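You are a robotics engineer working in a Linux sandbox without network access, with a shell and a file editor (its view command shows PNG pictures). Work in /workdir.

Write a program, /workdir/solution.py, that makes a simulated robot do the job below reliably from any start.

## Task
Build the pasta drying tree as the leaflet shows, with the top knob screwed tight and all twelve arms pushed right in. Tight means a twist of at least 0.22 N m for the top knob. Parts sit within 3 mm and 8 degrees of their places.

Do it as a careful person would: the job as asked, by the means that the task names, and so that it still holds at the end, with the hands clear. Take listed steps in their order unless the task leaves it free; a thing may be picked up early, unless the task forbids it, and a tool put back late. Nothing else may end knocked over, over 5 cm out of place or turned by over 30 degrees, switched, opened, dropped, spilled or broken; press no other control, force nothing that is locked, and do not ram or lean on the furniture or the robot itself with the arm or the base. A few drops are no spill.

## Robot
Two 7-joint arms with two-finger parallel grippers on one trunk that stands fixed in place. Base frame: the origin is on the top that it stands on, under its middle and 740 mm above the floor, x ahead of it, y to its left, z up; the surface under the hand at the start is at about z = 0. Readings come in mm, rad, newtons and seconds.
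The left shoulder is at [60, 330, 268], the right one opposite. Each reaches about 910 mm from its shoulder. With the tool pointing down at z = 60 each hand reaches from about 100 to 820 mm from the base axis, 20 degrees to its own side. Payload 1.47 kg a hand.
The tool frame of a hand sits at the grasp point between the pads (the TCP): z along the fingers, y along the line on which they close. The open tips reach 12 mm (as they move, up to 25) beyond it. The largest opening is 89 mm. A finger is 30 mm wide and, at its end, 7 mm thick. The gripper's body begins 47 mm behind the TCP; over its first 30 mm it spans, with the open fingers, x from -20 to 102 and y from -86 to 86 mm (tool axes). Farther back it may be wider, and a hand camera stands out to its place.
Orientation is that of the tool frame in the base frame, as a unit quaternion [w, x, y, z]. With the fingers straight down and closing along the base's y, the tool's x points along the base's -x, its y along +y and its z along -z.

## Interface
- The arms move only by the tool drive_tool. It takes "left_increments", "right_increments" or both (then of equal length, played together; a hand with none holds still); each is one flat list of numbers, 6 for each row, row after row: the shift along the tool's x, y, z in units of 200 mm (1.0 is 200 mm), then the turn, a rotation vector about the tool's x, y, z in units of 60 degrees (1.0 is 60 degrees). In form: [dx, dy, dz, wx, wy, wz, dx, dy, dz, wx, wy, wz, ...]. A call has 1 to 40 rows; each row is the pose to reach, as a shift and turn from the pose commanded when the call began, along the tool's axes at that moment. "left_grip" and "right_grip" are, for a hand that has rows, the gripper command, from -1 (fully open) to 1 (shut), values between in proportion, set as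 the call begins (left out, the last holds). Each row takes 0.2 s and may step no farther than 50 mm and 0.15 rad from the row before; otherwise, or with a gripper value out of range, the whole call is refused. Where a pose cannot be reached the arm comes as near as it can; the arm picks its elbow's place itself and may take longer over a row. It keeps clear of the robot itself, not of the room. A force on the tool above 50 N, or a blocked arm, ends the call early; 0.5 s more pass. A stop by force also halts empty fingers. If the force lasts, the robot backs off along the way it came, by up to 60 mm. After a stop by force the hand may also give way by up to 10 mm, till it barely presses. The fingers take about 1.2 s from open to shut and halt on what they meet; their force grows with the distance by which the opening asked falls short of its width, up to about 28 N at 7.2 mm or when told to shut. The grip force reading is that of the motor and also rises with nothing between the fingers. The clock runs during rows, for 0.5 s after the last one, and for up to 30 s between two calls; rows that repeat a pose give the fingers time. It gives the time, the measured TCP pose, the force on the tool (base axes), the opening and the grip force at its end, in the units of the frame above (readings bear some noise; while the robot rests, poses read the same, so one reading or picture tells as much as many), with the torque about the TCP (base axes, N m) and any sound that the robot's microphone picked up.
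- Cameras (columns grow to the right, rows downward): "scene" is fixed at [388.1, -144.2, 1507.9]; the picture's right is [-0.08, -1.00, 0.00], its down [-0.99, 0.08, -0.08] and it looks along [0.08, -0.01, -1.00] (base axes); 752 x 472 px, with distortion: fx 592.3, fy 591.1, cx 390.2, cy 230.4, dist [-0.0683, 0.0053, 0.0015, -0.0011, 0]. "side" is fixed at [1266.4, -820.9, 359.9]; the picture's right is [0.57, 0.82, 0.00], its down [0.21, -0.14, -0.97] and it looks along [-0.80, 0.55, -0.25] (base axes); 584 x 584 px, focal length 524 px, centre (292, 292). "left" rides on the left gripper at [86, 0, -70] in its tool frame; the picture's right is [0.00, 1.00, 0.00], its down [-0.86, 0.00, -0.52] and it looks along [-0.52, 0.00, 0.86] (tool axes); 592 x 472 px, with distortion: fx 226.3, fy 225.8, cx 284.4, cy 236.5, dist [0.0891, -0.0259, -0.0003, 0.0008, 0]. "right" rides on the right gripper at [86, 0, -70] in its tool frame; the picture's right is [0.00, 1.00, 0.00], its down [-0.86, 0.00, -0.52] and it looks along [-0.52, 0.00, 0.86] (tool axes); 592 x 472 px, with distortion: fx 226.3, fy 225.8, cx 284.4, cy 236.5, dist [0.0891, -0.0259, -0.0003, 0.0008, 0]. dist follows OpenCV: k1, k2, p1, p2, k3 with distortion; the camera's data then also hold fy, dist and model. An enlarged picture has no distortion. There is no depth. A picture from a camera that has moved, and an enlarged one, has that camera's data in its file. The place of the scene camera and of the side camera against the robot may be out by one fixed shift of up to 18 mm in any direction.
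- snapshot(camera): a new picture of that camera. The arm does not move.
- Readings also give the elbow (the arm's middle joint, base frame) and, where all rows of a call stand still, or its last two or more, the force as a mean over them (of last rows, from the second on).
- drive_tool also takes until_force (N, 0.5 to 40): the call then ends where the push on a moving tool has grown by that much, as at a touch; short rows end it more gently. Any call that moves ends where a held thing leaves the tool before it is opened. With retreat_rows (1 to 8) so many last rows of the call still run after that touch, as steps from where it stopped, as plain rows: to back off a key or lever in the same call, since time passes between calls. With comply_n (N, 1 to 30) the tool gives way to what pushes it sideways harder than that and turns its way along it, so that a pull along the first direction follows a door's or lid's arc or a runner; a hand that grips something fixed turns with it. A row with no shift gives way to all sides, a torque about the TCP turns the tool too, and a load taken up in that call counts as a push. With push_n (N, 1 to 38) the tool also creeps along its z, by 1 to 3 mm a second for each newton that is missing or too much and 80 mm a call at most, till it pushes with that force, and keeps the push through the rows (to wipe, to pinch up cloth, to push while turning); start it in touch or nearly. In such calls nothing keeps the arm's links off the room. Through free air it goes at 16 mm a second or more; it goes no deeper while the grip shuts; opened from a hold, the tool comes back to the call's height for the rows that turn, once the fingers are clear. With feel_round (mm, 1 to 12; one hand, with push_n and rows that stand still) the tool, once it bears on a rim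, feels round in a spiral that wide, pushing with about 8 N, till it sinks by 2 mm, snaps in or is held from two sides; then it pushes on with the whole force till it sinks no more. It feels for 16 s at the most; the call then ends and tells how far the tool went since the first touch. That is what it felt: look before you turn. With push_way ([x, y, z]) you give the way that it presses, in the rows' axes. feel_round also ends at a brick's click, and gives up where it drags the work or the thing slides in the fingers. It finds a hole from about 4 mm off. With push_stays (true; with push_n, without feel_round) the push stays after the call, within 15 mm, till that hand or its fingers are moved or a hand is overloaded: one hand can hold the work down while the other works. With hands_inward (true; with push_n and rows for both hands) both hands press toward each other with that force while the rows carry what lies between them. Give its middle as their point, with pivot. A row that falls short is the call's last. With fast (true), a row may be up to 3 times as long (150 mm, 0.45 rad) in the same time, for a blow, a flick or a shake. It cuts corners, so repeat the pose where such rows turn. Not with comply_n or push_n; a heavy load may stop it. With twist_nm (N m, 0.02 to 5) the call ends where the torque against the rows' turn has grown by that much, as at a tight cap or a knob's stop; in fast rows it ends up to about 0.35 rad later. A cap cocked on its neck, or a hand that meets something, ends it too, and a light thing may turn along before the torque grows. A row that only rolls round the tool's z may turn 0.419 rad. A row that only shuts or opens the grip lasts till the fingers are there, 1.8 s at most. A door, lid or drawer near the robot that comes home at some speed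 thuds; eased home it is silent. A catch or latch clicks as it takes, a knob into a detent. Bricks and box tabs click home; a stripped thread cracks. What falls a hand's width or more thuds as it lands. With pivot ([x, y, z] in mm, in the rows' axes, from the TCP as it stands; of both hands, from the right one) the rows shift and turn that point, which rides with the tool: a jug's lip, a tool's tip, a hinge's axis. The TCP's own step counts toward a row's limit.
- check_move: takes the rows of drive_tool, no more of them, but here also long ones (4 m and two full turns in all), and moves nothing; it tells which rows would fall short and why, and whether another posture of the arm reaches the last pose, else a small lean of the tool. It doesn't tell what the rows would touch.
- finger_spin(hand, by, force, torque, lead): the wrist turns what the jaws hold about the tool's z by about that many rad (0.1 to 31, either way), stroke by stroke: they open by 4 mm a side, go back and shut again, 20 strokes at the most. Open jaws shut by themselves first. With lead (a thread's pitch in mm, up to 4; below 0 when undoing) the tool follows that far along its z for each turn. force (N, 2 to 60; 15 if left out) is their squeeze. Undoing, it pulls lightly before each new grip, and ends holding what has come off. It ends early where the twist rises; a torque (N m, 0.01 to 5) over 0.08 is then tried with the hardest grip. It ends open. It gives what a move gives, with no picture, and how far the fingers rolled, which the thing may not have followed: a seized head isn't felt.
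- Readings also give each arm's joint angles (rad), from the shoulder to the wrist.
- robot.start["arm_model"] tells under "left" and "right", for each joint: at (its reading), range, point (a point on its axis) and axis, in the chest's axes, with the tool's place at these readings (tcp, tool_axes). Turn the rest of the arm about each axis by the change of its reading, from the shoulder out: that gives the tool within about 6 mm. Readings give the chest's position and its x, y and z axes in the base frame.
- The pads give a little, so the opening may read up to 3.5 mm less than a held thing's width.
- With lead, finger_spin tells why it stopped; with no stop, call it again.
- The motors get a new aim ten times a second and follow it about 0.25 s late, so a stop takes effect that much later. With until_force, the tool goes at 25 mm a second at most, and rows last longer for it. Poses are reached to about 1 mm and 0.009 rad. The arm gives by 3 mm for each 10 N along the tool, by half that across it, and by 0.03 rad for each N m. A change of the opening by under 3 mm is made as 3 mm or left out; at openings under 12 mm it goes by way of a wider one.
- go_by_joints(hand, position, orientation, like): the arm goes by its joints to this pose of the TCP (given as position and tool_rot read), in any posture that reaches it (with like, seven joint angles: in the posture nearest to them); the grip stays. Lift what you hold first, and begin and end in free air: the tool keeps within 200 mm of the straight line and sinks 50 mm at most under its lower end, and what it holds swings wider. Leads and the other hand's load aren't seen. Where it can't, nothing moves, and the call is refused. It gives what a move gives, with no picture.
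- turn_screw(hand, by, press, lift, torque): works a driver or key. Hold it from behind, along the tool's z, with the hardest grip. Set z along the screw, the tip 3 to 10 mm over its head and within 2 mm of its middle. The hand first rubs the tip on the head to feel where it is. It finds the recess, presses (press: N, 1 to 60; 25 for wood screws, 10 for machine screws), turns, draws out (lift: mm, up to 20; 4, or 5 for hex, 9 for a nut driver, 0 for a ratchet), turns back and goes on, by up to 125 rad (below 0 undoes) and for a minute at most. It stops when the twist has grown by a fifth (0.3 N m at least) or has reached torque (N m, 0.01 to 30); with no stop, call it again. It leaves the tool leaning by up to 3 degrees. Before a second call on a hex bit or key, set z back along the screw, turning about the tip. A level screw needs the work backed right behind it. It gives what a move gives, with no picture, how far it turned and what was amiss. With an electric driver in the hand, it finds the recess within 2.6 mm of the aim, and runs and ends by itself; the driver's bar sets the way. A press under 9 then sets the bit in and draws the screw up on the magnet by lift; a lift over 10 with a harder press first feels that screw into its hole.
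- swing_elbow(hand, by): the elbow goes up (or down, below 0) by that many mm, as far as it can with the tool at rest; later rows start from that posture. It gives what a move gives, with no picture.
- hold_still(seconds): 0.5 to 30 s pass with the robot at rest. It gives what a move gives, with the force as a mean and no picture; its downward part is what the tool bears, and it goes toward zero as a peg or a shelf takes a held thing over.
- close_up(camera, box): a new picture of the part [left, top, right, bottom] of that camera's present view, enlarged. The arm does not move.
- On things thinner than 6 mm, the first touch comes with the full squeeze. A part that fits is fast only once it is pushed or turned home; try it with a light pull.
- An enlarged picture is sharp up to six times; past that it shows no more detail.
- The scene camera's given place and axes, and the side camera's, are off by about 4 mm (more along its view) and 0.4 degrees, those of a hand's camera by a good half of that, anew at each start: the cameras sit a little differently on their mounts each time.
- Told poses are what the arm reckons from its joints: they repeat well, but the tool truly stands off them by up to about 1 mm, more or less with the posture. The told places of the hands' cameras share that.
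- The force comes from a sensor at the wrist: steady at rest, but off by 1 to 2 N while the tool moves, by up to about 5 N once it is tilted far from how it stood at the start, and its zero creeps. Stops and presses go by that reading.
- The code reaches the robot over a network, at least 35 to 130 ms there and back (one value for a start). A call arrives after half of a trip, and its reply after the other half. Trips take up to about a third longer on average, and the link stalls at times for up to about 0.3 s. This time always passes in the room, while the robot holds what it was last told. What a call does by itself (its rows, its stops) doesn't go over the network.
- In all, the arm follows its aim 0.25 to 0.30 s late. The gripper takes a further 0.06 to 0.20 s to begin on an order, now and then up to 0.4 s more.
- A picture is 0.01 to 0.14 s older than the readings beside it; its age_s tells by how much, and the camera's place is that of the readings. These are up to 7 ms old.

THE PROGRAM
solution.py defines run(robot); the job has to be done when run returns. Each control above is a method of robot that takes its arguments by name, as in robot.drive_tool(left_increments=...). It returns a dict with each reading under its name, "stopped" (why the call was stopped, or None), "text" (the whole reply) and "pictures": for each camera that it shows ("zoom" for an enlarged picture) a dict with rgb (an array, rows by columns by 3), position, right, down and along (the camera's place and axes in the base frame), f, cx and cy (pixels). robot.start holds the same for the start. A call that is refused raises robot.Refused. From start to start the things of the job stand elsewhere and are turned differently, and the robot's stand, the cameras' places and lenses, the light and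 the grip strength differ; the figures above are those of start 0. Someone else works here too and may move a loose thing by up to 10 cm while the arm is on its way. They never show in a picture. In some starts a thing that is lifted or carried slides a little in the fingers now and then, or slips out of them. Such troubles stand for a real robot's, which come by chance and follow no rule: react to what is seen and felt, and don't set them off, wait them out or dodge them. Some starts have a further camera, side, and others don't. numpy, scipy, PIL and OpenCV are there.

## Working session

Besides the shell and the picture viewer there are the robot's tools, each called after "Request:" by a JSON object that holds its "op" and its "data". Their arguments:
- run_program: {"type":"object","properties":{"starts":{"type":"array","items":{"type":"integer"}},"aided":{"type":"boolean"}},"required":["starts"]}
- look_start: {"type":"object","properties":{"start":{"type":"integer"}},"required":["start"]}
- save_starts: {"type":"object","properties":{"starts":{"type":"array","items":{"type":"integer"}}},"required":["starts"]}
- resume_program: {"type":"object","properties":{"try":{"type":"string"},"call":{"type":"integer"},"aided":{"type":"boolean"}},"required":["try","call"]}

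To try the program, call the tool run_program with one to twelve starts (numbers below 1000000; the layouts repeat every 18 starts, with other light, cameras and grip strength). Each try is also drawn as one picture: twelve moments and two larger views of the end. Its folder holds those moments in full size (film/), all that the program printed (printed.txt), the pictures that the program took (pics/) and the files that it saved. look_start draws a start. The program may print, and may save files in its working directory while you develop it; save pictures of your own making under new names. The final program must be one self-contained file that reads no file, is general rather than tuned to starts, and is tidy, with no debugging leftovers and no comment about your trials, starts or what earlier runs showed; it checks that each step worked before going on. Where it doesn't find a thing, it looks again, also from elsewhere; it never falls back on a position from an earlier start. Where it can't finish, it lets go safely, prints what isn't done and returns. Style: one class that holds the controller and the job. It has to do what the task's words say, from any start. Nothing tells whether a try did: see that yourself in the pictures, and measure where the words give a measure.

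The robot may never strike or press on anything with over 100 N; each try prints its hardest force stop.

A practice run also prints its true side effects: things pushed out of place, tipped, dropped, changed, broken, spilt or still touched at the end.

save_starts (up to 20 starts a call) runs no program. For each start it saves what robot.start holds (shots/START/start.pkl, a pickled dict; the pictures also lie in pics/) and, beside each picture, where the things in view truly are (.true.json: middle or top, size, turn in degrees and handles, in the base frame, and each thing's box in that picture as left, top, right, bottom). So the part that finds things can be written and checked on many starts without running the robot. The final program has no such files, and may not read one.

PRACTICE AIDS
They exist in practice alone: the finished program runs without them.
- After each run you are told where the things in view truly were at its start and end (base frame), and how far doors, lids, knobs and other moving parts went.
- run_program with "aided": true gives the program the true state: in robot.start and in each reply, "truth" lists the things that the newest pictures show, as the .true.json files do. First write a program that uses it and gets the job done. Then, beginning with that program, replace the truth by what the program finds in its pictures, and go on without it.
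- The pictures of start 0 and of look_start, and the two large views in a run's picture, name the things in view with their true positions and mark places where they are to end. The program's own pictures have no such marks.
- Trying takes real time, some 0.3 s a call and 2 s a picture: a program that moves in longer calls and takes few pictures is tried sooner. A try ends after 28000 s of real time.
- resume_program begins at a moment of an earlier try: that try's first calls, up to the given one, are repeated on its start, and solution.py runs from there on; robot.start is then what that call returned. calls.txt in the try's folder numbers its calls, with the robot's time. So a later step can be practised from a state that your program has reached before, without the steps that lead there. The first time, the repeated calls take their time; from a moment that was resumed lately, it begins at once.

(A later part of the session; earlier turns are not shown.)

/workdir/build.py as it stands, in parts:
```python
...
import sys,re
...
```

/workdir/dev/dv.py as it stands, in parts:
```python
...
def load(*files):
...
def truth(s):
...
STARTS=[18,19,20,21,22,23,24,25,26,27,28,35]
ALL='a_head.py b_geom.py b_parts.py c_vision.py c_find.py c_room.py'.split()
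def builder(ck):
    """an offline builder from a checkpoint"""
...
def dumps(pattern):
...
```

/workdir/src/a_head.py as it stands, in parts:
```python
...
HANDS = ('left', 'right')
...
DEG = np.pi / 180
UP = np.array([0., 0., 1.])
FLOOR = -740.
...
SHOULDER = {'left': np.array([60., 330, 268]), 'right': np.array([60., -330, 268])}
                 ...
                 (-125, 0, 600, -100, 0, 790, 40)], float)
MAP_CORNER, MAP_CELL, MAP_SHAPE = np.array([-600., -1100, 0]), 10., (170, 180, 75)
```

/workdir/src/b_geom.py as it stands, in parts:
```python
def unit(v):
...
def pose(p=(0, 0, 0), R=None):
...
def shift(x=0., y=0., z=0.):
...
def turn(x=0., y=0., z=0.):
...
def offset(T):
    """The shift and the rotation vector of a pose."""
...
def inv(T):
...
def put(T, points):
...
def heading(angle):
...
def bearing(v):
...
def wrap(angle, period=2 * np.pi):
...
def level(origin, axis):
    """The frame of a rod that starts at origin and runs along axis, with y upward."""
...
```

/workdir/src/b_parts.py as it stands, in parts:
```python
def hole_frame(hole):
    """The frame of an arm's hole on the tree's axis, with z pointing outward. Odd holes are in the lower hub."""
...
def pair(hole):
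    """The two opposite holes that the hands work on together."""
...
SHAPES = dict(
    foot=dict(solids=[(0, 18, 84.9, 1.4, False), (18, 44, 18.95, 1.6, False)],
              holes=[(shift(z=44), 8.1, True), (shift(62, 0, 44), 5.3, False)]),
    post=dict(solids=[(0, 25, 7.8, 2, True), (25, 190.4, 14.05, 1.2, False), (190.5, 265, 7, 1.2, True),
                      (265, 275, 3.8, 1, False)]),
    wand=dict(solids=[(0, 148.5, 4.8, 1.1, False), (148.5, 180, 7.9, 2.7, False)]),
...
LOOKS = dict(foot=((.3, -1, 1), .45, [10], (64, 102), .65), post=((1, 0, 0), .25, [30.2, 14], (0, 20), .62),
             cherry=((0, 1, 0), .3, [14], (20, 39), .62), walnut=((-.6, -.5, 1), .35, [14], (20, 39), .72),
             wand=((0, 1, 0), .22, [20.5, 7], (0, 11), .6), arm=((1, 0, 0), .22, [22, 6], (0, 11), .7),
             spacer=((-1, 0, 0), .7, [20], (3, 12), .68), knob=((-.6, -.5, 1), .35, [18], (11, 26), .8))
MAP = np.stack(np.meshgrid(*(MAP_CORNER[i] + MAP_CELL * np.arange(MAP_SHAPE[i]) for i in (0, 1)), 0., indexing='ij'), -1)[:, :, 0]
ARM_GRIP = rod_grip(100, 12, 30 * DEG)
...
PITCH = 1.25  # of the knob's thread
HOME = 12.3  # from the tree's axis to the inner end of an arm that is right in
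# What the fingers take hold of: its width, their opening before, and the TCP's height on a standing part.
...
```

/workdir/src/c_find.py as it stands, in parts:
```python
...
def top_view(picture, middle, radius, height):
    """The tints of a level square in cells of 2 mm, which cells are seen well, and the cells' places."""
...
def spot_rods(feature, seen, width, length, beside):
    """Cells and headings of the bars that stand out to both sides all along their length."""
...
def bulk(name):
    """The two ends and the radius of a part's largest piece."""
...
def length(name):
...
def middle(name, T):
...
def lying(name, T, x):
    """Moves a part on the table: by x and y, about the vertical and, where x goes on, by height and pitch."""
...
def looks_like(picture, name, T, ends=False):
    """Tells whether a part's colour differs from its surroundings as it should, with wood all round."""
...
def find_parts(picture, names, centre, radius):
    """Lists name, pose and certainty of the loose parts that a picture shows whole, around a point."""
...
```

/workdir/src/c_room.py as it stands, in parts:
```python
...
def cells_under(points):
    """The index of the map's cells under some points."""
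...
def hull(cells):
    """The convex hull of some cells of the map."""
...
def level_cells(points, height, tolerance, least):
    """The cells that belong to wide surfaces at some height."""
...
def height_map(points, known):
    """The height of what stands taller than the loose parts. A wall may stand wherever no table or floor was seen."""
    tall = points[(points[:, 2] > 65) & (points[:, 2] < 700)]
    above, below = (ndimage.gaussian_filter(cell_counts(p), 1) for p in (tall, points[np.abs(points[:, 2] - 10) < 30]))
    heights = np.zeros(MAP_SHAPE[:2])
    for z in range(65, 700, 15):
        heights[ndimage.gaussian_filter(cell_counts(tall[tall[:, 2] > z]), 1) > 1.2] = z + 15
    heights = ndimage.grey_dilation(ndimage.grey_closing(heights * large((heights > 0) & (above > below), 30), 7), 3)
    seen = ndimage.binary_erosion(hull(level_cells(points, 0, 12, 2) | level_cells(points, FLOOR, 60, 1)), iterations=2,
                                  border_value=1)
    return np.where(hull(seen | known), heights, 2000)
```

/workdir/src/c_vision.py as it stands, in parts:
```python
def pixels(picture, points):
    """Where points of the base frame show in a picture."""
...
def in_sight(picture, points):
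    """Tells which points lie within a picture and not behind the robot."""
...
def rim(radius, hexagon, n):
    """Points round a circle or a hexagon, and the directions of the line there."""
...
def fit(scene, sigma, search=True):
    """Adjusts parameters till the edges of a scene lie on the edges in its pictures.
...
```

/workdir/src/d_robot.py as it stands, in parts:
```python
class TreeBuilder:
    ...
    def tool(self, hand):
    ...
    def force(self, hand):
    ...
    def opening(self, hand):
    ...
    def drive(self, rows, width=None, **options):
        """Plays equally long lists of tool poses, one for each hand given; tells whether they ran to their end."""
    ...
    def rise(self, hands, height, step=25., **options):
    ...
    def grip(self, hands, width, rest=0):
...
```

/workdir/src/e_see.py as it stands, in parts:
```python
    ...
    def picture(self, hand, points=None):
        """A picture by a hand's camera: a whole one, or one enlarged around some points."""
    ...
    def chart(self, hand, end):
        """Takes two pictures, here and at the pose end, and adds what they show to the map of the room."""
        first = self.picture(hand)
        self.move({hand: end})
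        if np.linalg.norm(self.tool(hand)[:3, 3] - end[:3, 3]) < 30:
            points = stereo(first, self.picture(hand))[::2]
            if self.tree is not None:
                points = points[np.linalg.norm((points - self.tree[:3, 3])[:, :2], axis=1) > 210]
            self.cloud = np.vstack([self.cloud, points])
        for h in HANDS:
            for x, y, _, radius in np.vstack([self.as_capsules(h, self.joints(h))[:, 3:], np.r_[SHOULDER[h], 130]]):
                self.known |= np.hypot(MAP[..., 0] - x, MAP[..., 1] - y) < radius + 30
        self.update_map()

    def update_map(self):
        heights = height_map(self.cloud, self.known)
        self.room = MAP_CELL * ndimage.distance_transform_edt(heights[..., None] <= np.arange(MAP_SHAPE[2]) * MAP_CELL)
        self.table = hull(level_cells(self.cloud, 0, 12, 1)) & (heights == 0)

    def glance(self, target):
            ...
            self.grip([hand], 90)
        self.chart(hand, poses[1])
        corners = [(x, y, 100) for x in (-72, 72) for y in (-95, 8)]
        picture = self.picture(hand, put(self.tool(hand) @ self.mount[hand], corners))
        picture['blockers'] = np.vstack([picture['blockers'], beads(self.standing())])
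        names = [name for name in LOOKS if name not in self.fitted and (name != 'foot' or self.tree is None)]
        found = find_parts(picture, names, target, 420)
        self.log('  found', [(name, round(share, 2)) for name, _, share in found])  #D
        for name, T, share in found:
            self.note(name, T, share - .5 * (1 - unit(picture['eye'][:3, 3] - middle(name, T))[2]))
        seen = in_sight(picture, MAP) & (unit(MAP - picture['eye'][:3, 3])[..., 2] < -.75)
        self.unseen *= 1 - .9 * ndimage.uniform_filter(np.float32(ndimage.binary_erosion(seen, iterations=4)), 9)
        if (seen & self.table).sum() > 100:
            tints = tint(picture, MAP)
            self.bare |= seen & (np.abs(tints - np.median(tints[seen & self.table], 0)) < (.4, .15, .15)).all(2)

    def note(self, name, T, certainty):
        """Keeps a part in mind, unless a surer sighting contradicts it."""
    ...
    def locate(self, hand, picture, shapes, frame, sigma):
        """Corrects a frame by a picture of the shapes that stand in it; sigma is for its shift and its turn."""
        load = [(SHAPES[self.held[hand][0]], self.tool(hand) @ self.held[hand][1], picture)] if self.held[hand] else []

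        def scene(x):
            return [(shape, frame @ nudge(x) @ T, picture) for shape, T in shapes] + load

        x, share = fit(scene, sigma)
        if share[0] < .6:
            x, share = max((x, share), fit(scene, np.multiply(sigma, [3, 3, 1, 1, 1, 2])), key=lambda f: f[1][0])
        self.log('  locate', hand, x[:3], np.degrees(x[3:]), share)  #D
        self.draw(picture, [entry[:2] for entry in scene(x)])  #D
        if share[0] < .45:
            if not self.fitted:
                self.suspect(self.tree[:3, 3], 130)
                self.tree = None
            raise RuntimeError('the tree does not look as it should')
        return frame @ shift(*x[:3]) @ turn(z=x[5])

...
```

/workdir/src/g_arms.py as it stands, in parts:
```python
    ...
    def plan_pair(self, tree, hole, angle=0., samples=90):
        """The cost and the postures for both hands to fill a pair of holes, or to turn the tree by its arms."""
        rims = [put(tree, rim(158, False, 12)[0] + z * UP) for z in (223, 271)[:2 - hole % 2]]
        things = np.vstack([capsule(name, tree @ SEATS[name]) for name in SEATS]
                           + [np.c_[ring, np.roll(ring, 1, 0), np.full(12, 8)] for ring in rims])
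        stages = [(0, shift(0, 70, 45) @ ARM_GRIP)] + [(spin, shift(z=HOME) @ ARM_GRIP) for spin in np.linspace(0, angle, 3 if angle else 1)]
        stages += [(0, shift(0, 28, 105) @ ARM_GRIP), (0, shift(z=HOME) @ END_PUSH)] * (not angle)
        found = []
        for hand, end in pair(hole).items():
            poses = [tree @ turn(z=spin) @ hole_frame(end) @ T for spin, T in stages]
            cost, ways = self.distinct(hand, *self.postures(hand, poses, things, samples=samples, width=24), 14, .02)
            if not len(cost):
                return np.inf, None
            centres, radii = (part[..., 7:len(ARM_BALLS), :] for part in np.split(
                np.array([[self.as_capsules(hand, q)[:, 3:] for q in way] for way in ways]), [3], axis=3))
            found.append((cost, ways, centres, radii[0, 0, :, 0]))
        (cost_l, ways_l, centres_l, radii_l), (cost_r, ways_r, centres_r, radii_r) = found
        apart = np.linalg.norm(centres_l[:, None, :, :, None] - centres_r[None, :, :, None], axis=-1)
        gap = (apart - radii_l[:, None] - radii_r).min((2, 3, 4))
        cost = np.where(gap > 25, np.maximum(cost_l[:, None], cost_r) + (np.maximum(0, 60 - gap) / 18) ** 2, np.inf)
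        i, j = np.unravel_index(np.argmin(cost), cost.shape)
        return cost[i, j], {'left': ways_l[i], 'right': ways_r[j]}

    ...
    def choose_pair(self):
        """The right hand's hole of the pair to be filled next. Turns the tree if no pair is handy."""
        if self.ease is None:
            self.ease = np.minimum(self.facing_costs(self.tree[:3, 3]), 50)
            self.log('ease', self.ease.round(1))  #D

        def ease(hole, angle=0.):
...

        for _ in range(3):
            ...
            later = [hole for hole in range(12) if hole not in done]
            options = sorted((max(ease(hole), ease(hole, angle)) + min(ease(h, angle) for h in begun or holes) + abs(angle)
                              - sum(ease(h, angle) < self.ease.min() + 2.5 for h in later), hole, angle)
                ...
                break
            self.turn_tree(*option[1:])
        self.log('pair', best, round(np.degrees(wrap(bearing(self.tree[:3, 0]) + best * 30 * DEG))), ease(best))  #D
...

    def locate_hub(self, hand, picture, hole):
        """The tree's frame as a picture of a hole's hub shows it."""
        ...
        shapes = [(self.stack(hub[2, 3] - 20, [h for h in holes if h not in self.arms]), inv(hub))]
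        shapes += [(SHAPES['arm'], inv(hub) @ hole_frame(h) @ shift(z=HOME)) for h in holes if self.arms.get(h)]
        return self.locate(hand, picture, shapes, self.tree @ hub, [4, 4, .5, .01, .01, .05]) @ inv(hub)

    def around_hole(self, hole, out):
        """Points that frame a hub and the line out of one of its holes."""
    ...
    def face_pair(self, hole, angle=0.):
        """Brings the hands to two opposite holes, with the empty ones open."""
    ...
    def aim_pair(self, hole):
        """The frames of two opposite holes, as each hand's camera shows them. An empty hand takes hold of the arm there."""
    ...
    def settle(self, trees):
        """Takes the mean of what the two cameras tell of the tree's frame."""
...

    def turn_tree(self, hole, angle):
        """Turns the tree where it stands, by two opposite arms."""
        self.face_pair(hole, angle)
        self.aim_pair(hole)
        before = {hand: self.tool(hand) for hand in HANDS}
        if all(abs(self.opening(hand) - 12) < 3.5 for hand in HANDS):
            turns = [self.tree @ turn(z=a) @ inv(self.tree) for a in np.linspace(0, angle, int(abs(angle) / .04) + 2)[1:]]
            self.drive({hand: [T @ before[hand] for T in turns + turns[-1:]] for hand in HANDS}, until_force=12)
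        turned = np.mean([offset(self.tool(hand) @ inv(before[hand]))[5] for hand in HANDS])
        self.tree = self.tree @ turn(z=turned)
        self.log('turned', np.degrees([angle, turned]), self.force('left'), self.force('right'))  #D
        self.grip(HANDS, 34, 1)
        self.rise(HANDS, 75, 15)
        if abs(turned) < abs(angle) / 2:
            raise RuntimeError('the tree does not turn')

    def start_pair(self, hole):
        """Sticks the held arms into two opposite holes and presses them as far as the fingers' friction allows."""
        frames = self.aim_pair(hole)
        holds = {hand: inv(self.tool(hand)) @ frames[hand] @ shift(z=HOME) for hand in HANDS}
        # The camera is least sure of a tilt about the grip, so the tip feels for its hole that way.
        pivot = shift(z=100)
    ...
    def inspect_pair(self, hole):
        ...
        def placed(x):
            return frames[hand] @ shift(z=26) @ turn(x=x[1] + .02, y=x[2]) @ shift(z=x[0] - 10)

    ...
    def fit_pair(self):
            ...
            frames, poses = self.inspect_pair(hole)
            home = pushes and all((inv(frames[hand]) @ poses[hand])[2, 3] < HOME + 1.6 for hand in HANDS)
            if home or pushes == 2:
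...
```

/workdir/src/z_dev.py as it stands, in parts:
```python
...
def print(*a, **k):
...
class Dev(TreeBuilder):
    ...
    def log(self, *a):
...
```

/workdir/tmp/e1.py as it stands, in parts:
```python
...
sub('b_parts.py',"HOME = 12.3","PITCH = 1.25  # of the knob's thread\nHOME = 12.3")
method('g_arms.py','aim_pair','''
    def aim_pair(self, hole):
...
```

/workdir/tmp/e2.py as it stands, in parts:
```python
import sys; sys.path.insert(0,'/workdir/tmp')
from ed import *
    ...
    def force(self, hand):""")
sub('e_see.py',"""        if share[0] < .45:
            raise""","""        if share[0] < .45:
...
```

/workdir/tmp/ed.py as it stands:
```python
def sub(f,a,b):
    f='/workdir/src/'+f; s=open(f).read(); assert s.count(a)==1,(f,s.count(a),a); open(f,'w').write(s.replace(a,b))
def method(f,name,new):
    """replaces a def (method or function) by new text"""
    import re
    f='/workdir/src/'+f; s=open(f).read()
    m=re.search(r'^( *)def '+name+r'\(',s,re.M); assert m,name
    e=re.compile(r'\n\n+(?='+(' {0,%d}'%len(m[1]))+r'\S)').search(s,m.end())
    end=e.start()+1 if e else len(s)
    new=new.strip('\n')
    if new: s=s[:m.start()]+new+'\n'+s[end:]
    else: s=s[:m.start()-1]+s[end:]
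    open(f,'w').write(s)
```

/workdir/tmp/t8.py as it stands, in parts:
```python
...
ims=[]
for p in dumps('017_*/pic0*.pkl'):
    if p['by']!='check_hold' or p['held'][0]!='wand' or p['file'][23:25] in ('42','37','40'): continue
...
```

```bash
cd /workdir; cat > tmp/e3.py <<'E'
import sys; sys.path.insert(0,'/workdir/tmp')
from ed import *
sub('b_parts.py',"HOME = 12.3  # from the tree's axis to the inner end of an arm that is right in","HOME = 13.  # from the tree's axis to the inner end of an arm that is right in\nWIND_UP = 16 * DEG  # how far the trunk's joints twist before the foot turns along")
method('g_arms.py','turn_tree','''
    def turn_tree(self, hole, angle):
        """Turns the tree where it stands, by two opposite arms."""
        self.face_pair(hole, angle)
        self.aim_pair(hole)
        start, tree, turned = {hand: self.tool(hand) for hand in HANDS}, self.tree, 0.
        if all(abs(self.opening(hand) - 12) < 3.5 for hand in HANDS):
            for change in (angle + np.copysign(WIND_UP, angle), -np.copysign(WIND_UP, angle)):
                turns = [tree @ turn(z=turned + a) @ inv(tree) for a in np.linspace(0, change, int(abs(change) / .04) + 2)[1:]]
                self.drive({hand: [T @ start[hand] for T in turns + turns[-1:] * 2] for hand in HANDS}, until_force=12)
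                turned = np.mean([offset(self.tool(hand) @ inv(start[hand]))[5] for hand in HANDS])
                self.log('turned', np.degrees([angle, turned]), self.force('left'), self.force('right'))  #D
        self.tree = tree @ turn(z=turned)
        self.grip(HANDS, 38, 1)
        self.rise(HANDS, 45, 15)
        self.settle({hand: self.locate_hub(hand, self.picture(hand, self.around_hole(end, 190)), end)
                     for hand, end in pair(hole).items()})
        self.rise(HANDS, 30, 15)
        if abs(offset(inv(tree) @ self.tree)[5]) < abs(angle) / 3:
            raise RuntimeError('the tree does not turn')
''')
sub('g_arms.py',"""for spin in np.linspace(0, angle, 3 if angle else 1)]""","""
                                                       for spin in np.linspace(0, angle + np.sign(angle) * WIND_UP, 3 if angle else 1)]""")
sub('g_arms.py',"""        stages = [(0, shift(0, 70, 45) @ ARM_GRIP)] + [(spin, shift(z=HOME) @ ARM_GRIP) 
                                                       for spin in np.linspace(0, angle + np.sign(angle) * WIND_UP, 3 if angle else 1)]
""","""        spins = np.linspace(0, angle + np.copysign(WIND_UP, angle), 3) if angle else [0]
        stages = [(0, shift(0, 70, 45) @ ARM_GRIP)] + [(spin, shift(z=HOME) @ ARM_GRIP) for spin in spins]
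""")
sub('g_arms.py',"""(max(ease(hole), ease(hole, angle)) + min(""","""(max(ease(hole), ease(hole, angle + np.copysign(WIND_UP, angle))) + min(""")
sub('g_arms.py',"""hole_frame(h) @ shift(z=HOME)) for h in holes if self.arms.get(h)]
        return self.locate(hand, picture, shapes, self.tree @ hub, [4, 4, .5, .01, .01, .05]) @ inv(hub)""","""hole_frame(h) @ shift(z=HOME)) for h in self.arms if self.arms[h]]
        return self.locate(hand, picture, shapes, self.tree @ hub, [4, 4, .5, .01, .01, .07]) @ inv(hub)""")
sub('g_arms.py',"HOME + 1.6","HOME + 1.4")
sub('g_arms.py',"shift(z=x[0] - 10)","shift(z=x[0] - 11)")
sub('e_see.py',"""        if share[0] < .6:
            x, share = max((x, share), fit(scene, np.multiply(sigma, [3, 3, 1, 1, 1, 2])), key=lambda f: f[1][0])
""","""        if share[0] < .8:
            wide = fit(scene, np.multiply(sigma, [3, 3, 1, 1, 1, 2.5]))
            x, share = wide if wide[1].sum() > share.sum() + .08 else (x, share)
""")
E
python3 tmp/e3.py && python3 build.py; cat > tmp/t10.py <<'E'
import sys; sys.path.insert(0,'/workdir/dev')
from dv import *
b,G=builder('/workdir/runs/025_start40/ck0577.pkl')
for p in dumps('025_*/pic0*.pkl'):
    if p['by'] not in('check_hold','aim_pair') or (p['n'] in (713,724,841,851,964,974)): continue
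    b.tree=p['tree']; b.arms=p['arms']; b.held[p['hand']]=None; b.n=p['n']
    t=time.time(); T=b.locate_hub(p['hand'],p,1); print(p['n'],np.degrees(G.bearing(T[:3,0])).round(1),[t['yaw']+150 for t in p['truth'] if 'cherry' in t['name']],round(time.time()-t,2))
E
python3 tmp/t10.py
```

```text
1949 lines
  locate left [ 0.09 -0.77 -0.21] [-0.07 -0.07 -0.87] [0.94]
376 -25.0 [-25.0] 0.06
  locate right [-0.43 -0.14 -0.22] [ 0.13 -0.04 -0.6 ] [0.94]
377 -24.7 [-25.0] 0.05
  locate left [-0.15 -0.36 -0.36] [-0.16  0.28  0.03] [0.96 0.96 0.  ]
507 -24.8 [-25.0] 0.08
  locate right [ 0.21 -0.26 -0.3 ] [ 0.12 -0.13  0.  ] [0.96 0.   0.76]
508 -24.8 [-25.0] 0.08
  locate left [ 0.27 -0.04 -0.42] [-0.07 -0.37  0.06] [0.83 0.94 0.   0.84 0.85]
585 -24.6 [-25.0] 0.12
  locate right [-0.17  0.5  -0.54] [ 0.16 -0.05 -0.06] [0.84 0.   0.93 0.84 0.97]
586 -24.7 [-25.0] 0.12
  locate left [ 0.43 -0.06  0.5 ] [  0.24  -1.48 -15.15] [0.84 0.75 0.   0.3  0.83]
631 30.4 [29.0] 0.22
  locate right [ 0.04  0.26 -0.46] [ -0.63  -0.36 -16.51] [0.96 0.   0.39 0.97 0.2 ]
632 29.0 [29.0] 0.24
  locate left [ 0.49 -0.31  0.15] [ -0.19  -0.62 -17.51] [0.87 0.66 0.   0.3  0.95]
760 28.4 [27.0] 0.24
  locate right [ 0.05  0.82 -0.2 ] [  0.11   0.81 -17.61] [0.91 0.   0.91 0.83 0.  ]
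761 28.3 [27.0] 0.12
  locate left [ 0.25 -0.09  0.05] [  0.8    0.53 -13.65] [0.89 0.8  0.   0.1  0.35]
880 33.1 [32.0] 0.11
  locate right [-0.1   0.81 -0.5 ] [  0.19   0.39 -13.57] [0.93 0.   0.94 0.85 0.  ]
881 33.1 [32.0] 0.12
```

```bash
cd /workdir; python3 tmp/wall.py
```

```text
[ 1.74 -0.71 -0.47  2.84 -0.84  1.83 -0.62]
[ 1.75 -0.64 -0.21  2.9  -0.78  1.78 -0.59]
[ 1.72 -0.69 -0.33  2.87 -0.83  1.8  -0.58]
```

View /workdir/tmp/r.png

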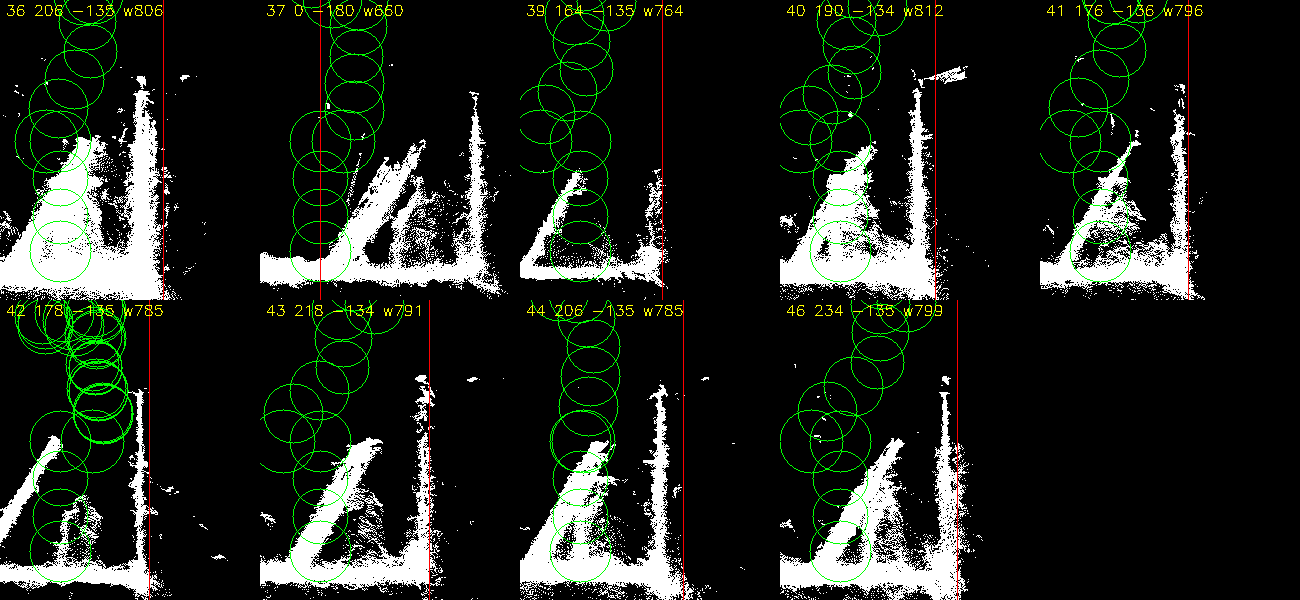

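```bash
cd /workdir; cat tmp/room.py; cat > tmp/e4.py <<'E'
import sys; sys.path.insert(0,'/workdir/tmp')
from ed import *
sub('c_room.py',"""    seen = ndimage.binary_erosion(hull(level_cells(points, 0, 12, 2) | level_cells(points, FLOOR, 60, 1)), iterations=2,
                                  border_value=1)
""","""    seen = hull(level_cells(points, 0, 12, 2) | level_cells(points, FLOOR, 60, 1))
    seen = ndimage.distance_transform_edt(seen) > 6.5
""")
sub('e_see.py',"""np.r_[SHOULDER[h], 130]]):
                self.known |= np.hypot(MAP[..., 0] - x, MAP[..., 1] - y) < radius + 30""","""np.r_[SHOULDER[h], 115]]):
                self.known |= np.hypot(MAP[..., 0] - x, MAP[..., 1] - y) < radius + 15""")
E
python3 tmp/e4.py; python3 tmp/room.py tmp/r.png $(for s in 36 37 39 40 41 42 43 44 46; do ls runs/017_start$s/ck* | tail -1; done); grep -l "175" runs/017*/printed.txt; grep -h "measure wand" runs/017_start*/log.txt | cut -c1-100
```

```text
"""room.py out ck... : top views of cloud heights, height map, table and arms"""
import sys; sys.path.insert(0,'/workdir/dev')
from dv import *
ims=[]
for ck in sys.argv[2:]:
    b,G=builder(ck); H=G.height_map(b.cloud,b.known); S=3
    im=np.zeros(H.shape+(3,),np.uint8)+40; im[b.table]=(60,90,110); im[b.bare&b.table]=(70,130,160)
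    col=cv2.applyColorMap(np.uint8(np.clip(H/700,0,1)*255),cv2.COLORMAP_JET); im[H>0]=col[H>0]; im[H>1000]=(90,0,90)
    im=cv2.resize(im,None,fx=S,fy=S,interpolation=cv2.INTER_NEAREST)
    def px(p): return (int((p[1]-G.MAP_CORNER[1]+5)/10*S),int((p[0]-G.MAP_CORNER[0]+5)/10*S))
    for p in b.cloud[(b.cloud[:,2]>65)&(b.cloud[:,2]<700)][::8]:
        u=px(p)
        if 0<=u[1]<im.shape[0] and 0<=u[0]<im.shape[1]: im[u[1],u[0]]=255
    for h in G.HANDS:
        for c in b.as_capsules(h,b.joints(h)): cv2.circle(im,px(c[3:]),int(c[6]/10*S),(0,255,0),1)
    for n,T,c in b.loose: cv2.line(im,px(T[:3,3]),px(G.put(T,G.UP*G.length(n))),(0,0,255),4)
    ims.append(im[::-1,::-1])
cv2.imwrite(sys.argv[1],np.hstack(ims))
79 112 measure wand [ 559.38 -135.46   20.5 ] [-39.56   0.  ] [0.88, 0.68] (0.86, 19.6, -1.3) True
134 218 measure wand [ 360.2  -318.12   20.5 ] [86.31  0.  ] [0.87, 0.68] (0.83, 16.9, -1.9) True
52 77 measure wand [ 513.78 -135.3    20.5 ] [123.63   0.  ] [0.87, 0.66] (0.87, 20.7, 2.0) True
141 222 measure wand [ 416.98 -101.82   20.5 ] [141.1   0. ] [0.91, 0.84] (0.94, 22.6, 0.1) True
62 86 measure wand [ 479.68 -102.98   20.5 ] [114.02   0.  ] [0.94, 0.85] (0.94, 20.1, 1.2) True
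70 100 measure wand [ 389.81 -146.03   20.5 ] [125.5   0. ] [0.91, 0.72] (0.88, 21.1, 0.8) True
81 111 measure wand [ 560.52 -169.98   20.5 ] [132.94   0.  ] [0.96, 0.82] (0.96, 19.9, 0.3) True
112 181 measure wand [ 474.22 -130.84   20.5 ] [127.87   0.  ] [0.89, 0.73] (0.93, 19.2, 0.2) True
```

View /workdir/tmp/r.png

```text
read_image /workdir/tmp/r.png failed: ret.returncode=1, ret.stderr=b'convert: the picture is 4860x510 pixels; each side may be at most 4096\n'
```

```bash
cd /workdir; sed -i 's/^cv2.imwrite(sys.argv\[1\],np.hstack(ims))/k=min(len(ims),3); ims+=[ims[0]*0]*(-len(ims)%k); cv2.imwrite(sys.argv[1],np.vstack([np.hstack(ims[i:i+k]) for i in range(0,len(ims),k)]))/' tmp/room.py; python3 tmp/room.py tmp/r.png $(for s in 36 37 39 40 41 42 43 44 46; do ls runs/017_start$s/ck* | tail -1; done)
```

```text
(no output)
```

View /workdir/tmp/r.png

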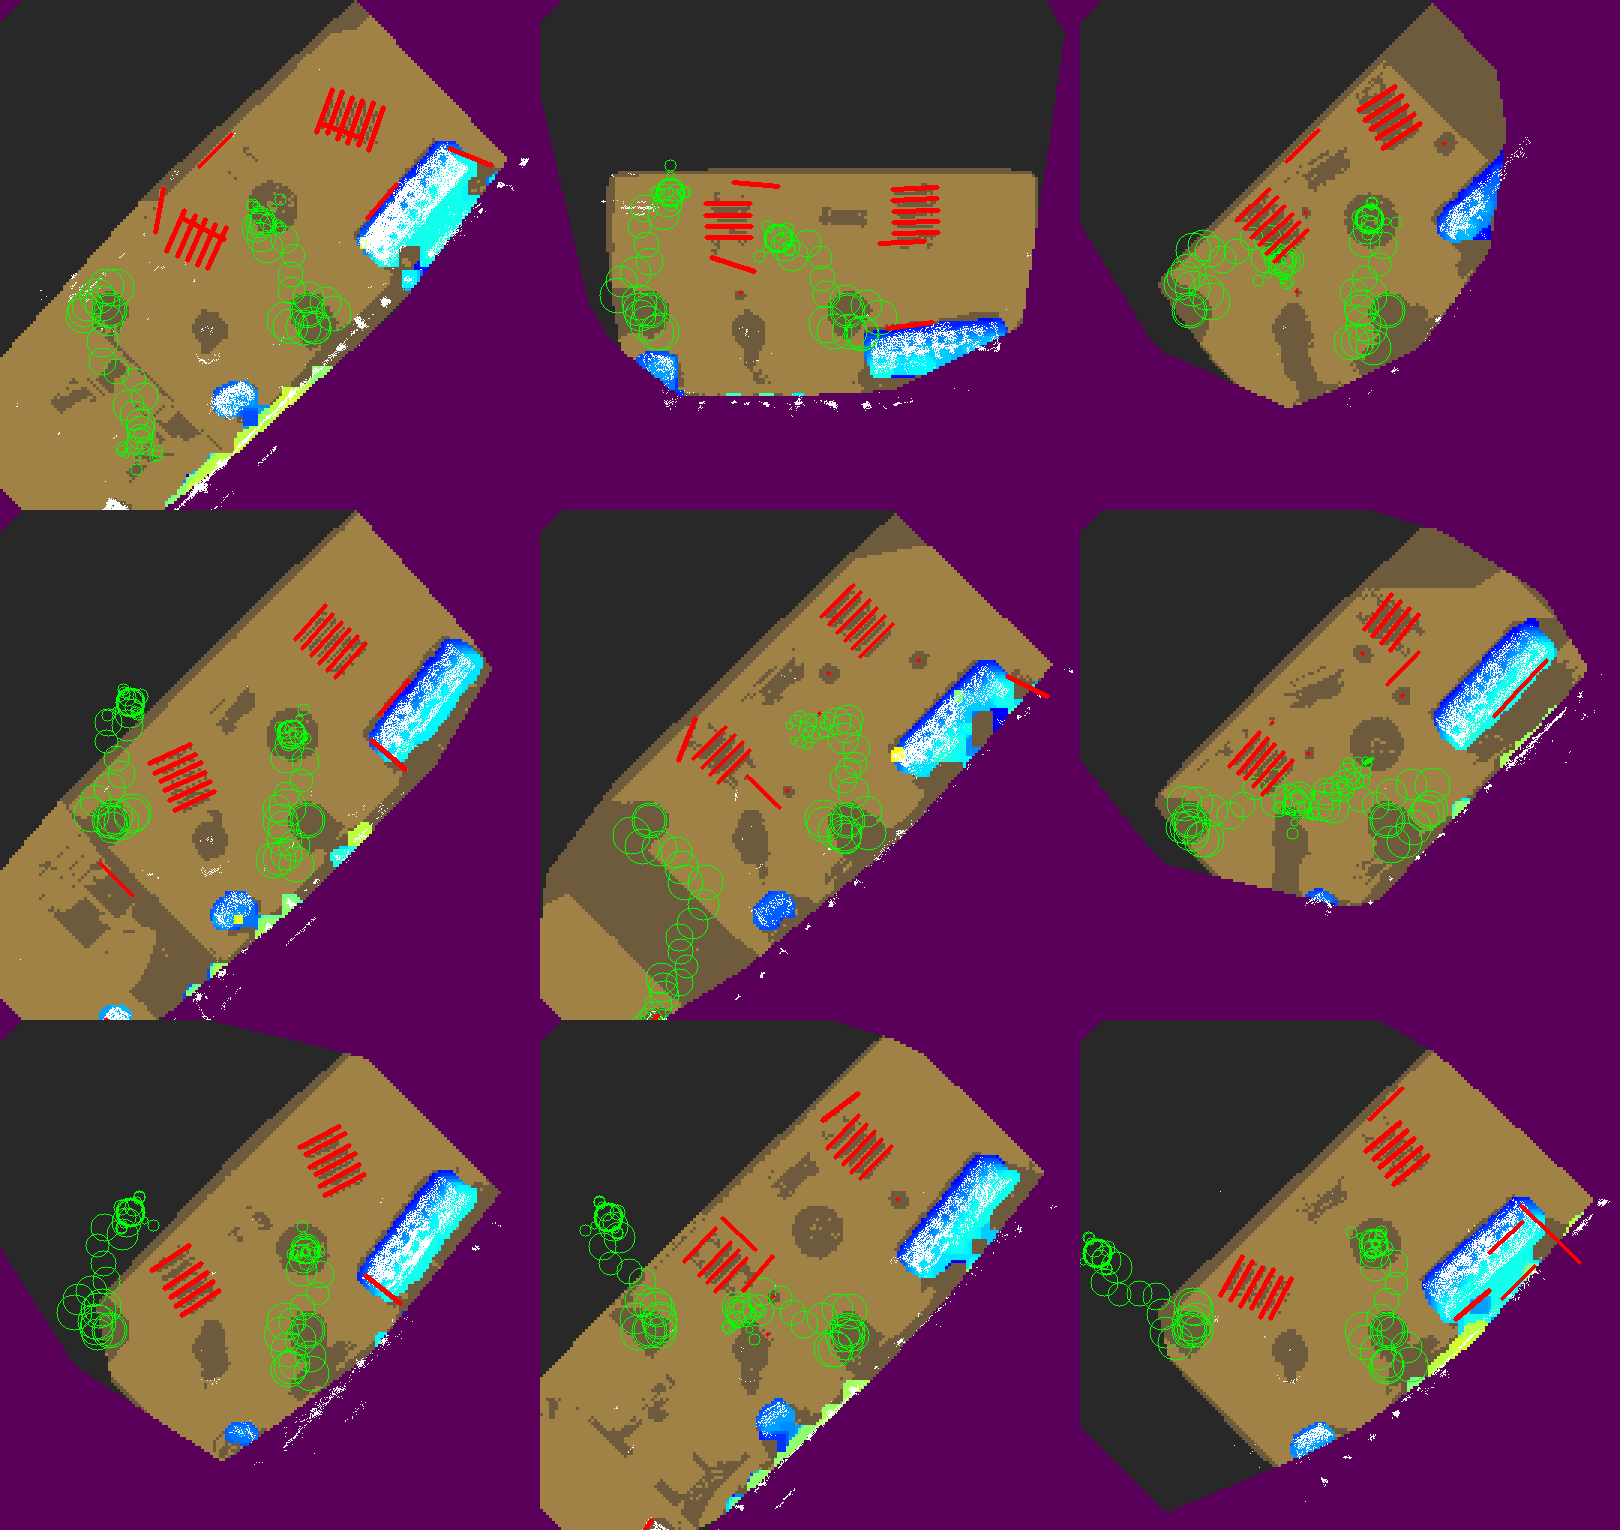

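```bash
cd /workdir; cat > tmp/e5.py <<'E'
import sys; sys.path.insert(0,'/workdir/tmp')
from ed import *
sub('e_see.py',"np.r_[SHOULDER[h], 115]","np.r_[SHOULDER[h], 125]")
sub('e_see.py',"& (heights == 0)","& (heights == 0) & (MAP[..., 0] > -100)")
sub('c_room.py',"    seen = ndimage.distance_transform_edt(seen) > 6.5\n","    seen = ndimage.distance_transform_edt(np.pad(seen, 1))[1:-1, 1:-1] > 6.5\n")
sub('a_head.py',"np.array([-600., -1100, 0]), 10., (170, 180, 75)","np.array([-600., -1100, 0]), 10., (175, 205, 75)")
sub('e_see.py',"""        for name, T, share in found:
            self.note(""","""        for name, T, share in found:
            if self.table[cells_under(put(T, np.outer([0, .5, 1], UP) * length(name)))].all():
                self.note(""")
E
python3 tmp/e5.py; cat > tmp/t11.py <<'E'
import sys,os; sys.path.insert(0,'/workdir/dev')
from dv import *
from types import SimpleNamespace as NS
g=load(*ALL); G=NS(**g)
pat=sys.argv[1] if len(sys.argv)>1 else '017_*/pic0*.pkl'
def kind(n): return 'arm' if 'arm' in n else 'foot' if 'foot' in n else 'spacer' if 'spacer' in n else 'post' if 'post' in n else 'wand' if 'wand' in n else 'knob' if 'knob' in n else n.split()[0]
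crops={'false':[],'miss':[]}; good={}; miss={}; false={}
def crop(p,c,txt):
    u=G.pixels(p,np.array(c,float)).astype(int); im=cv2.copyMakeBorder(p['rgb'][...,::-1].copy(),200,200,200,200,0)
    u=np.clip(u,0,np.array(p['rgb'].shape[1::-1]))
    im=im[u[1]+200-80:u[1]+200+80,u[0]+200-80:u[0]+200+80].copy(); cv2.putText(im,txt,(2,12),0,.4,(255,255,255)); cv2.circle(im,(80,80),2,(0,255,0),-1); return im
for p in dumps(pat):
    if p['by']!='glance': continue
    s=int(p['file'].split('start')[1].split('/')[0])
    eye=p['eye'][:3,3]; d=p['eye'][:3,:3]@[0,-.2,1]; target=eye-d*eye[2]/d[2]
    if target[0]<-50: continue
    names=[n for n in G.LOOKS if n not in p['fitted'] and (n!='foot' or p['tree'] is None)]
    F=G.find_parts(p,names,target,420)
    now=[(kind(t['name']),np.array(t['centre']),t) for t in p['truth'] if kind(t['name']) in names and t['centre'][2]<60]
    first=[(kind(t['name']),np.array(t['centre']),t) for t in truth(s)]
    for n,T,sh in F:
        m=G.middle(n,T)
        if m[0]<-100: continue
        hit=[t for k,c,t in now+first if k==n and np.hypot(*(c-m)[:2])<14]
        if hit: good.setdefault(n,[]).append(sh)
        elif n!='knob': false.setdefault(n,[]).append(round(float(sh),2)); crops['false'].append(crop(p,m,f'{s}/{p["n"]} {n} {sh:.2f}'))
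        else: good.setdefault(n,[]).append(sh)
    for k,c,t in now:
        r=G.length(k)/2+10 if k in G.RODS else G.bulk(k)[2]+8
        ring=c+G.rim(r,False,12)[0]
        if G.in_sight(p,ring).all() and G.unit(c-eye)[2]<-.68 and np.abs(c-target)[:2].max()<420-r and not any(n==k and np.hypot(*(c-G.middle(n,T))[:2])<14 for n,T,_ in F):
            miss[k]=miss.get(k,0)+1; crops['miss'].append(crop(p,c,f'{s}/{p["n"]} {k}'))
for n in G.LOOKS: print(n,'good',len(good.get(n,[])),np.percentile(good.get(n,[0]),[0,10,50]),'miss',miss.get(n,0),'false',false.get(n))
for k,ims in crops.items():
    ims=ims[:50]; ims+=[np.zeros((160,160,3),np.uint8)]*(-len(ims)%10 or 10*(not ims))
    cv2.imwrite(f'/workdir/tmp/{k}.png',np.vstack([np.hstack(ims[i:i+10]) for i in range(0,len(ims),10)]))
E
time python3 tmp/t11.py
```

```text
foot good 13 [0.86 0.91 0.98] miss 0 false None
post good 10 [0.76 0.8  0.82] miss 0 false [0.63, 0.67, 0.66, 0.64]
cherry good 18 [0.69 0.71 0.81] miss 0 false None
walnut good 17 [0.75 0.78 0.93] miss 0 false None
wand good 14 [0.72 0.75 0.82] miss 1 false [0.7]
arm good 189 [0.71 0.83 0.91] miss 2 false [0.7, 0.96, 0.94, 0.74, 0.84, 0.98, 0.96, 0.74, 0.89, 0.93, 0.89, 0.79, 0.95, 0.93, 0.98, 0.91, 0.95, 0.92, 0.98, 0.93, 0.93, 0.92, 0.79, 0.87, 0.96, 0.95, 0.91, 0.98, 0.94, 0.95, 0.96, 0.91, 0.89, 0.91, 0.91, 0.99, 0.94, 0.77, 0.95, 0.73, 0.94, 1.0, 0.91, 0.72, 0.7, 0.98, 0.91, 0.72, 0.74, 0.96, 0.97, 0.98, 0.98, 0.73, 0.73, 0.98, 0.91, 0.89, 0.75, 0.8, 0.89, 0.91, 0.92, 0.91, 0.98, 0.82, 0.81, 0.79, 0.91, 0.91, 0.71, 0.93, 0.98, 0.86, 0.91, 0.73, 0.94, 0.92, 0.71, 0.79, 0.82, 0.83, 0.95, 0.87, 0.8, 0.96, 0.98, 1.0, 0.91]
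spacer good 15 [0.8  0.81 0.86] miss 0 false [0.69, 0.68, 0.71, 0.72, 0.72, 0.69]
knob good 24 [0.85 0.91 1.  ] miss 0 false None
real	3m0.655s
user	4m2.295s
sys	0m8.336s
```

View /workdir/tmp/false.png

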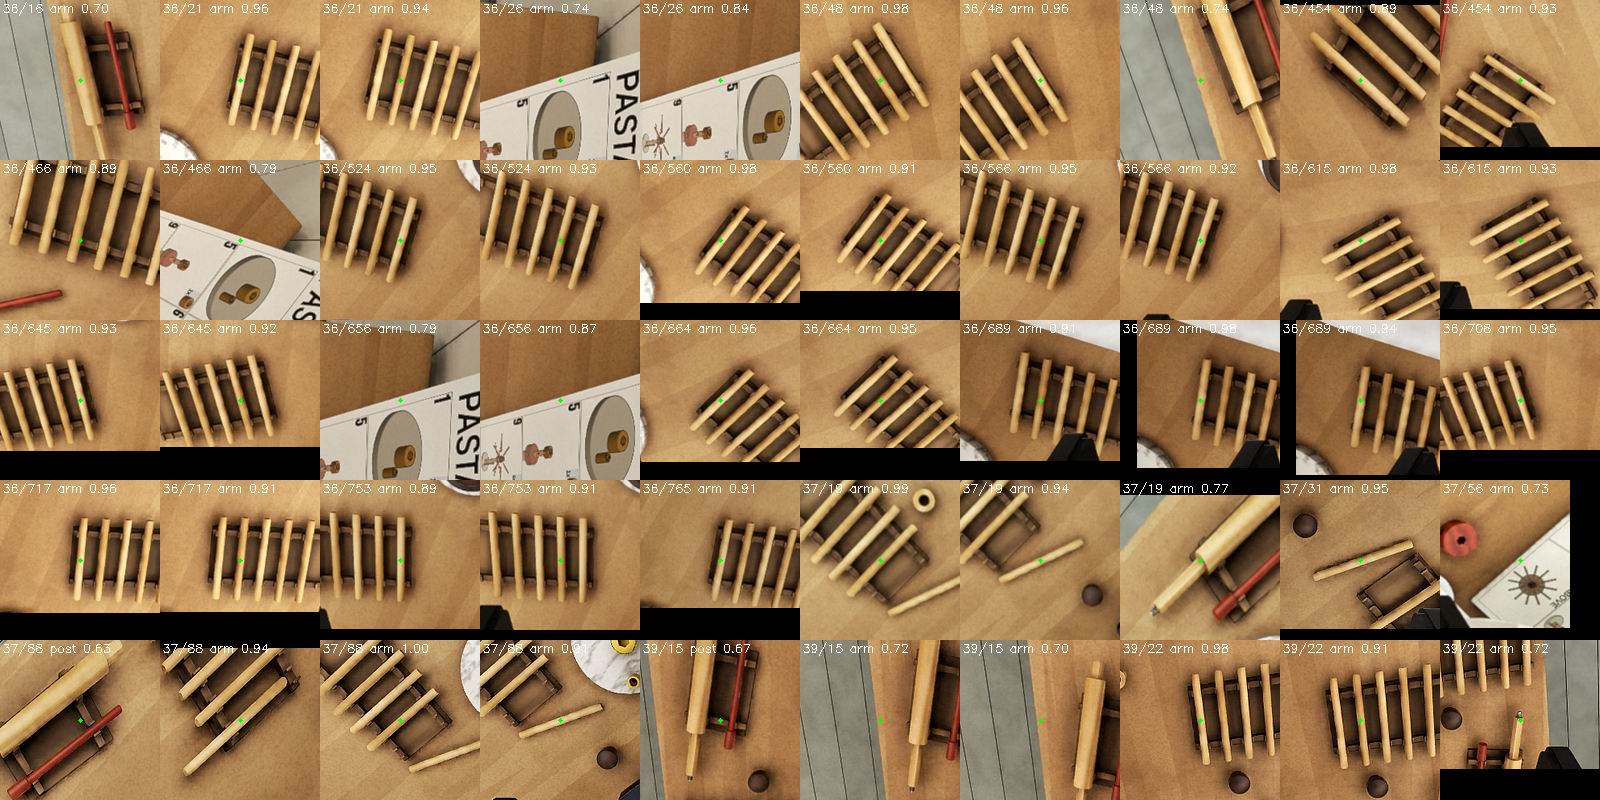

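View /workdir/tmp/miss.png

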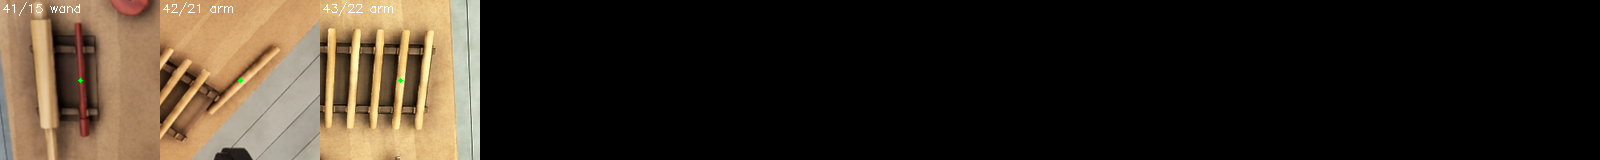

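```bash
cd /workdir; cat > tmp/t12.py <<'E'
import sys,os; sys.path.insert(0,'/workdir/dev')
from dv import *
from types import SimpleNamespace as NS
g=load(*ALL); G=NS(**g)
for p in dumps('017_*/pic0*.pkl'):
    if p['by']!='measure' or not p['ent']: continue
    S,T=p['ent'][0]; L=S['solids'][-1][1]
    name={275:'post',180:'wand'}.get(L)
    if not name: continue
    out=[]
    for flip in (G.pose(),G.shift(z=L)@G.turn(y=np.pi)):
        for dz in (-15,0,15):
            guess=T@flip@G.shift(z=dz)
            x,sh=G.fit(lambda x:[(G.SHAPES[name],G.lying(name,guess,x),p)],[6,6,.04]); out.append('%.2f(%3.0f)'%(sh[0],(G.middle(name,G.lying(name,guess,x))-G.middle(name,T))@T[:3,2]))
    t=[t for t in p['truth'] if name in t['name']]
    print(p['file'][23:25],p['n'],name,*out,(t[0]['centre']-G.middle(name,T)).round(1) if t else '',t and round(np.degrees(G.wrap(G.bearing(T[:3,2])-np.radians(t[0]['yaw']+90)))))
p=next(dumps('017_start41/pic0015.pkl'))
c=np.array([t for t in p['truth'] if 'wand' in t['name']][0]['centre']); tints,seen,places=G.top_view(p,c,150,20.)
w,con,h,radii,least=G.LOOKS['wand']
for cell,a in G.spot_rods(np.float32(tints@w)/con,seen,9.6,148,11):
    for way in (1,-1):
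        guess=G.level(places[cell]*(1,1,0)+20.5*G.UP,way*G.heading(a))@G.shift(z=-74)
        x,sh=G.fit(lambda x:[(G.SHAPES['wand'],G.lying('wand',guess,x),p)],[5,5,.04]); T=G.lying('wand',guess,x)
        print(places[cell]-c,way,G.looks_like(p,'wand',guess),sh,G.middle('wand',T)-c,G.looks_like(p,'wand',T,True))
E
python3 tmp/t12.py
```

```text
36 54 post 0.91( -0) 0.91( -0) 0.72( 18) 0.56( 11) 0.59( -2) 0.56(-10) [ 0.6 -0.7 -0.2] -1
36 79 wand 0.86(  0) 0.86(  0) 0.86(  0) 0.45( 15) 0.67( -1) 0.67( -1) [-24.4  19.5   0.5] 179
37 109 post 0.88( -0) 0.88( -0) 0.68( 22) 0.58( 12) 0.55( -3) 0.62(-32) [-1.3  0.3 -0.2] 0
37 134 wand 0.85(  0) 0.85(  0) 0.85(  0) 0.55( 14) 0.44(  1) 0.48( -4) [-1.2  0.1  0.5] 0
39 27 post 0.82( -1) 0.82( -1) 0.77( 21) 0.64( 11) 0.54( -2) 0.53(-10) [ 1.3 -1.1 -0.2] 0
39 52 wand 0.88(  0) 0.88(  0) 0.75( 27) 0.66( 13) 0.58(  1) 0.70( -5) [1.2 0.3 0.5] 0
40 110 post 0.99(  0) 0.99(  0) 0.99(  0) 0.53( 12) 0.57( -2) 0.61(-10) [ 0.4 -0.3 -0.2] 0
40 141 wand 0.91( -0) 0.91( -0) 0.77( 18) 0.61( 13) 0.57(  1) 0.57(  1) [ 0.  -0.2  0.5] 0
41 73 post 0.83(  0) 0.83(  0) 0.65( 18) 0.46(  8) 0.55( -1) 0.55( -9) [-0.1  0.6 -0.2] 0
42 38 post 0.64(-17) 0.97( -0) 0.97( -0) 0.35( 10) 0.54( -2) 0.55(-19) [ 0.6 -0.9 -0.2] 0
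42 62 wand 0.95( -0) 0.95(  0) 0.94(  0) 0.72( 14) 0.59(  0) 0.80(-31) [ 0.3 -0.   0.5] 0
43 44 post 0.89(  0) 0.88(  0) 0.68( 20) 0.53(  8) 0.49( -2) 0.53(-30) [-0.8 -1.  -0.2] 0
43 70 wand 0.58(-13) 0.87(  0) 0.87(  0) 0.49( 13) 0.61(  0) 0.70(-32) [-0.8  0.   0.5] 1
44 57 post 0.67(-12) 0.93( -0) 0.74( 16) 0.47(  9) 0.66(-10) 0.66(-30) [ 0.2 -0.5 -0.2] 0
44 81 wand 0.98(  0) 0.98(  0) 0.98(  0) 0.70( 14) 0.75(  1) 0.86(-31) [ 0.5 -0.   0.5] 0
46 87 post 0.89(  0) 0.89(  0) 0.90(  0) 0.61(  8) 0.58( -2) 0.55( -8) [-0.1  0.7  0.5] 0
46 112 wand 0.92( -0) 0.92( -0) 0.92( -0) 0.44( 13) 0.55(  4) 0.82(-32) [-0.2 -0.2  0.5] 0
[-10.   8.  -1.] 1 True [0.64] [-33.56  18.35  -0.5 ] False
[-10.   8.  -1.] -1 True [0.74] [-10.77  -4.06  -0.5 ] False
[ 6. -6. -1.] 1 True [0.68] [-8.32 -5.68 -0.5 ] False
[ 6. -6. -1.] -1 True [0.61] [ 21.69 -20.27  -0.5 ] True
```

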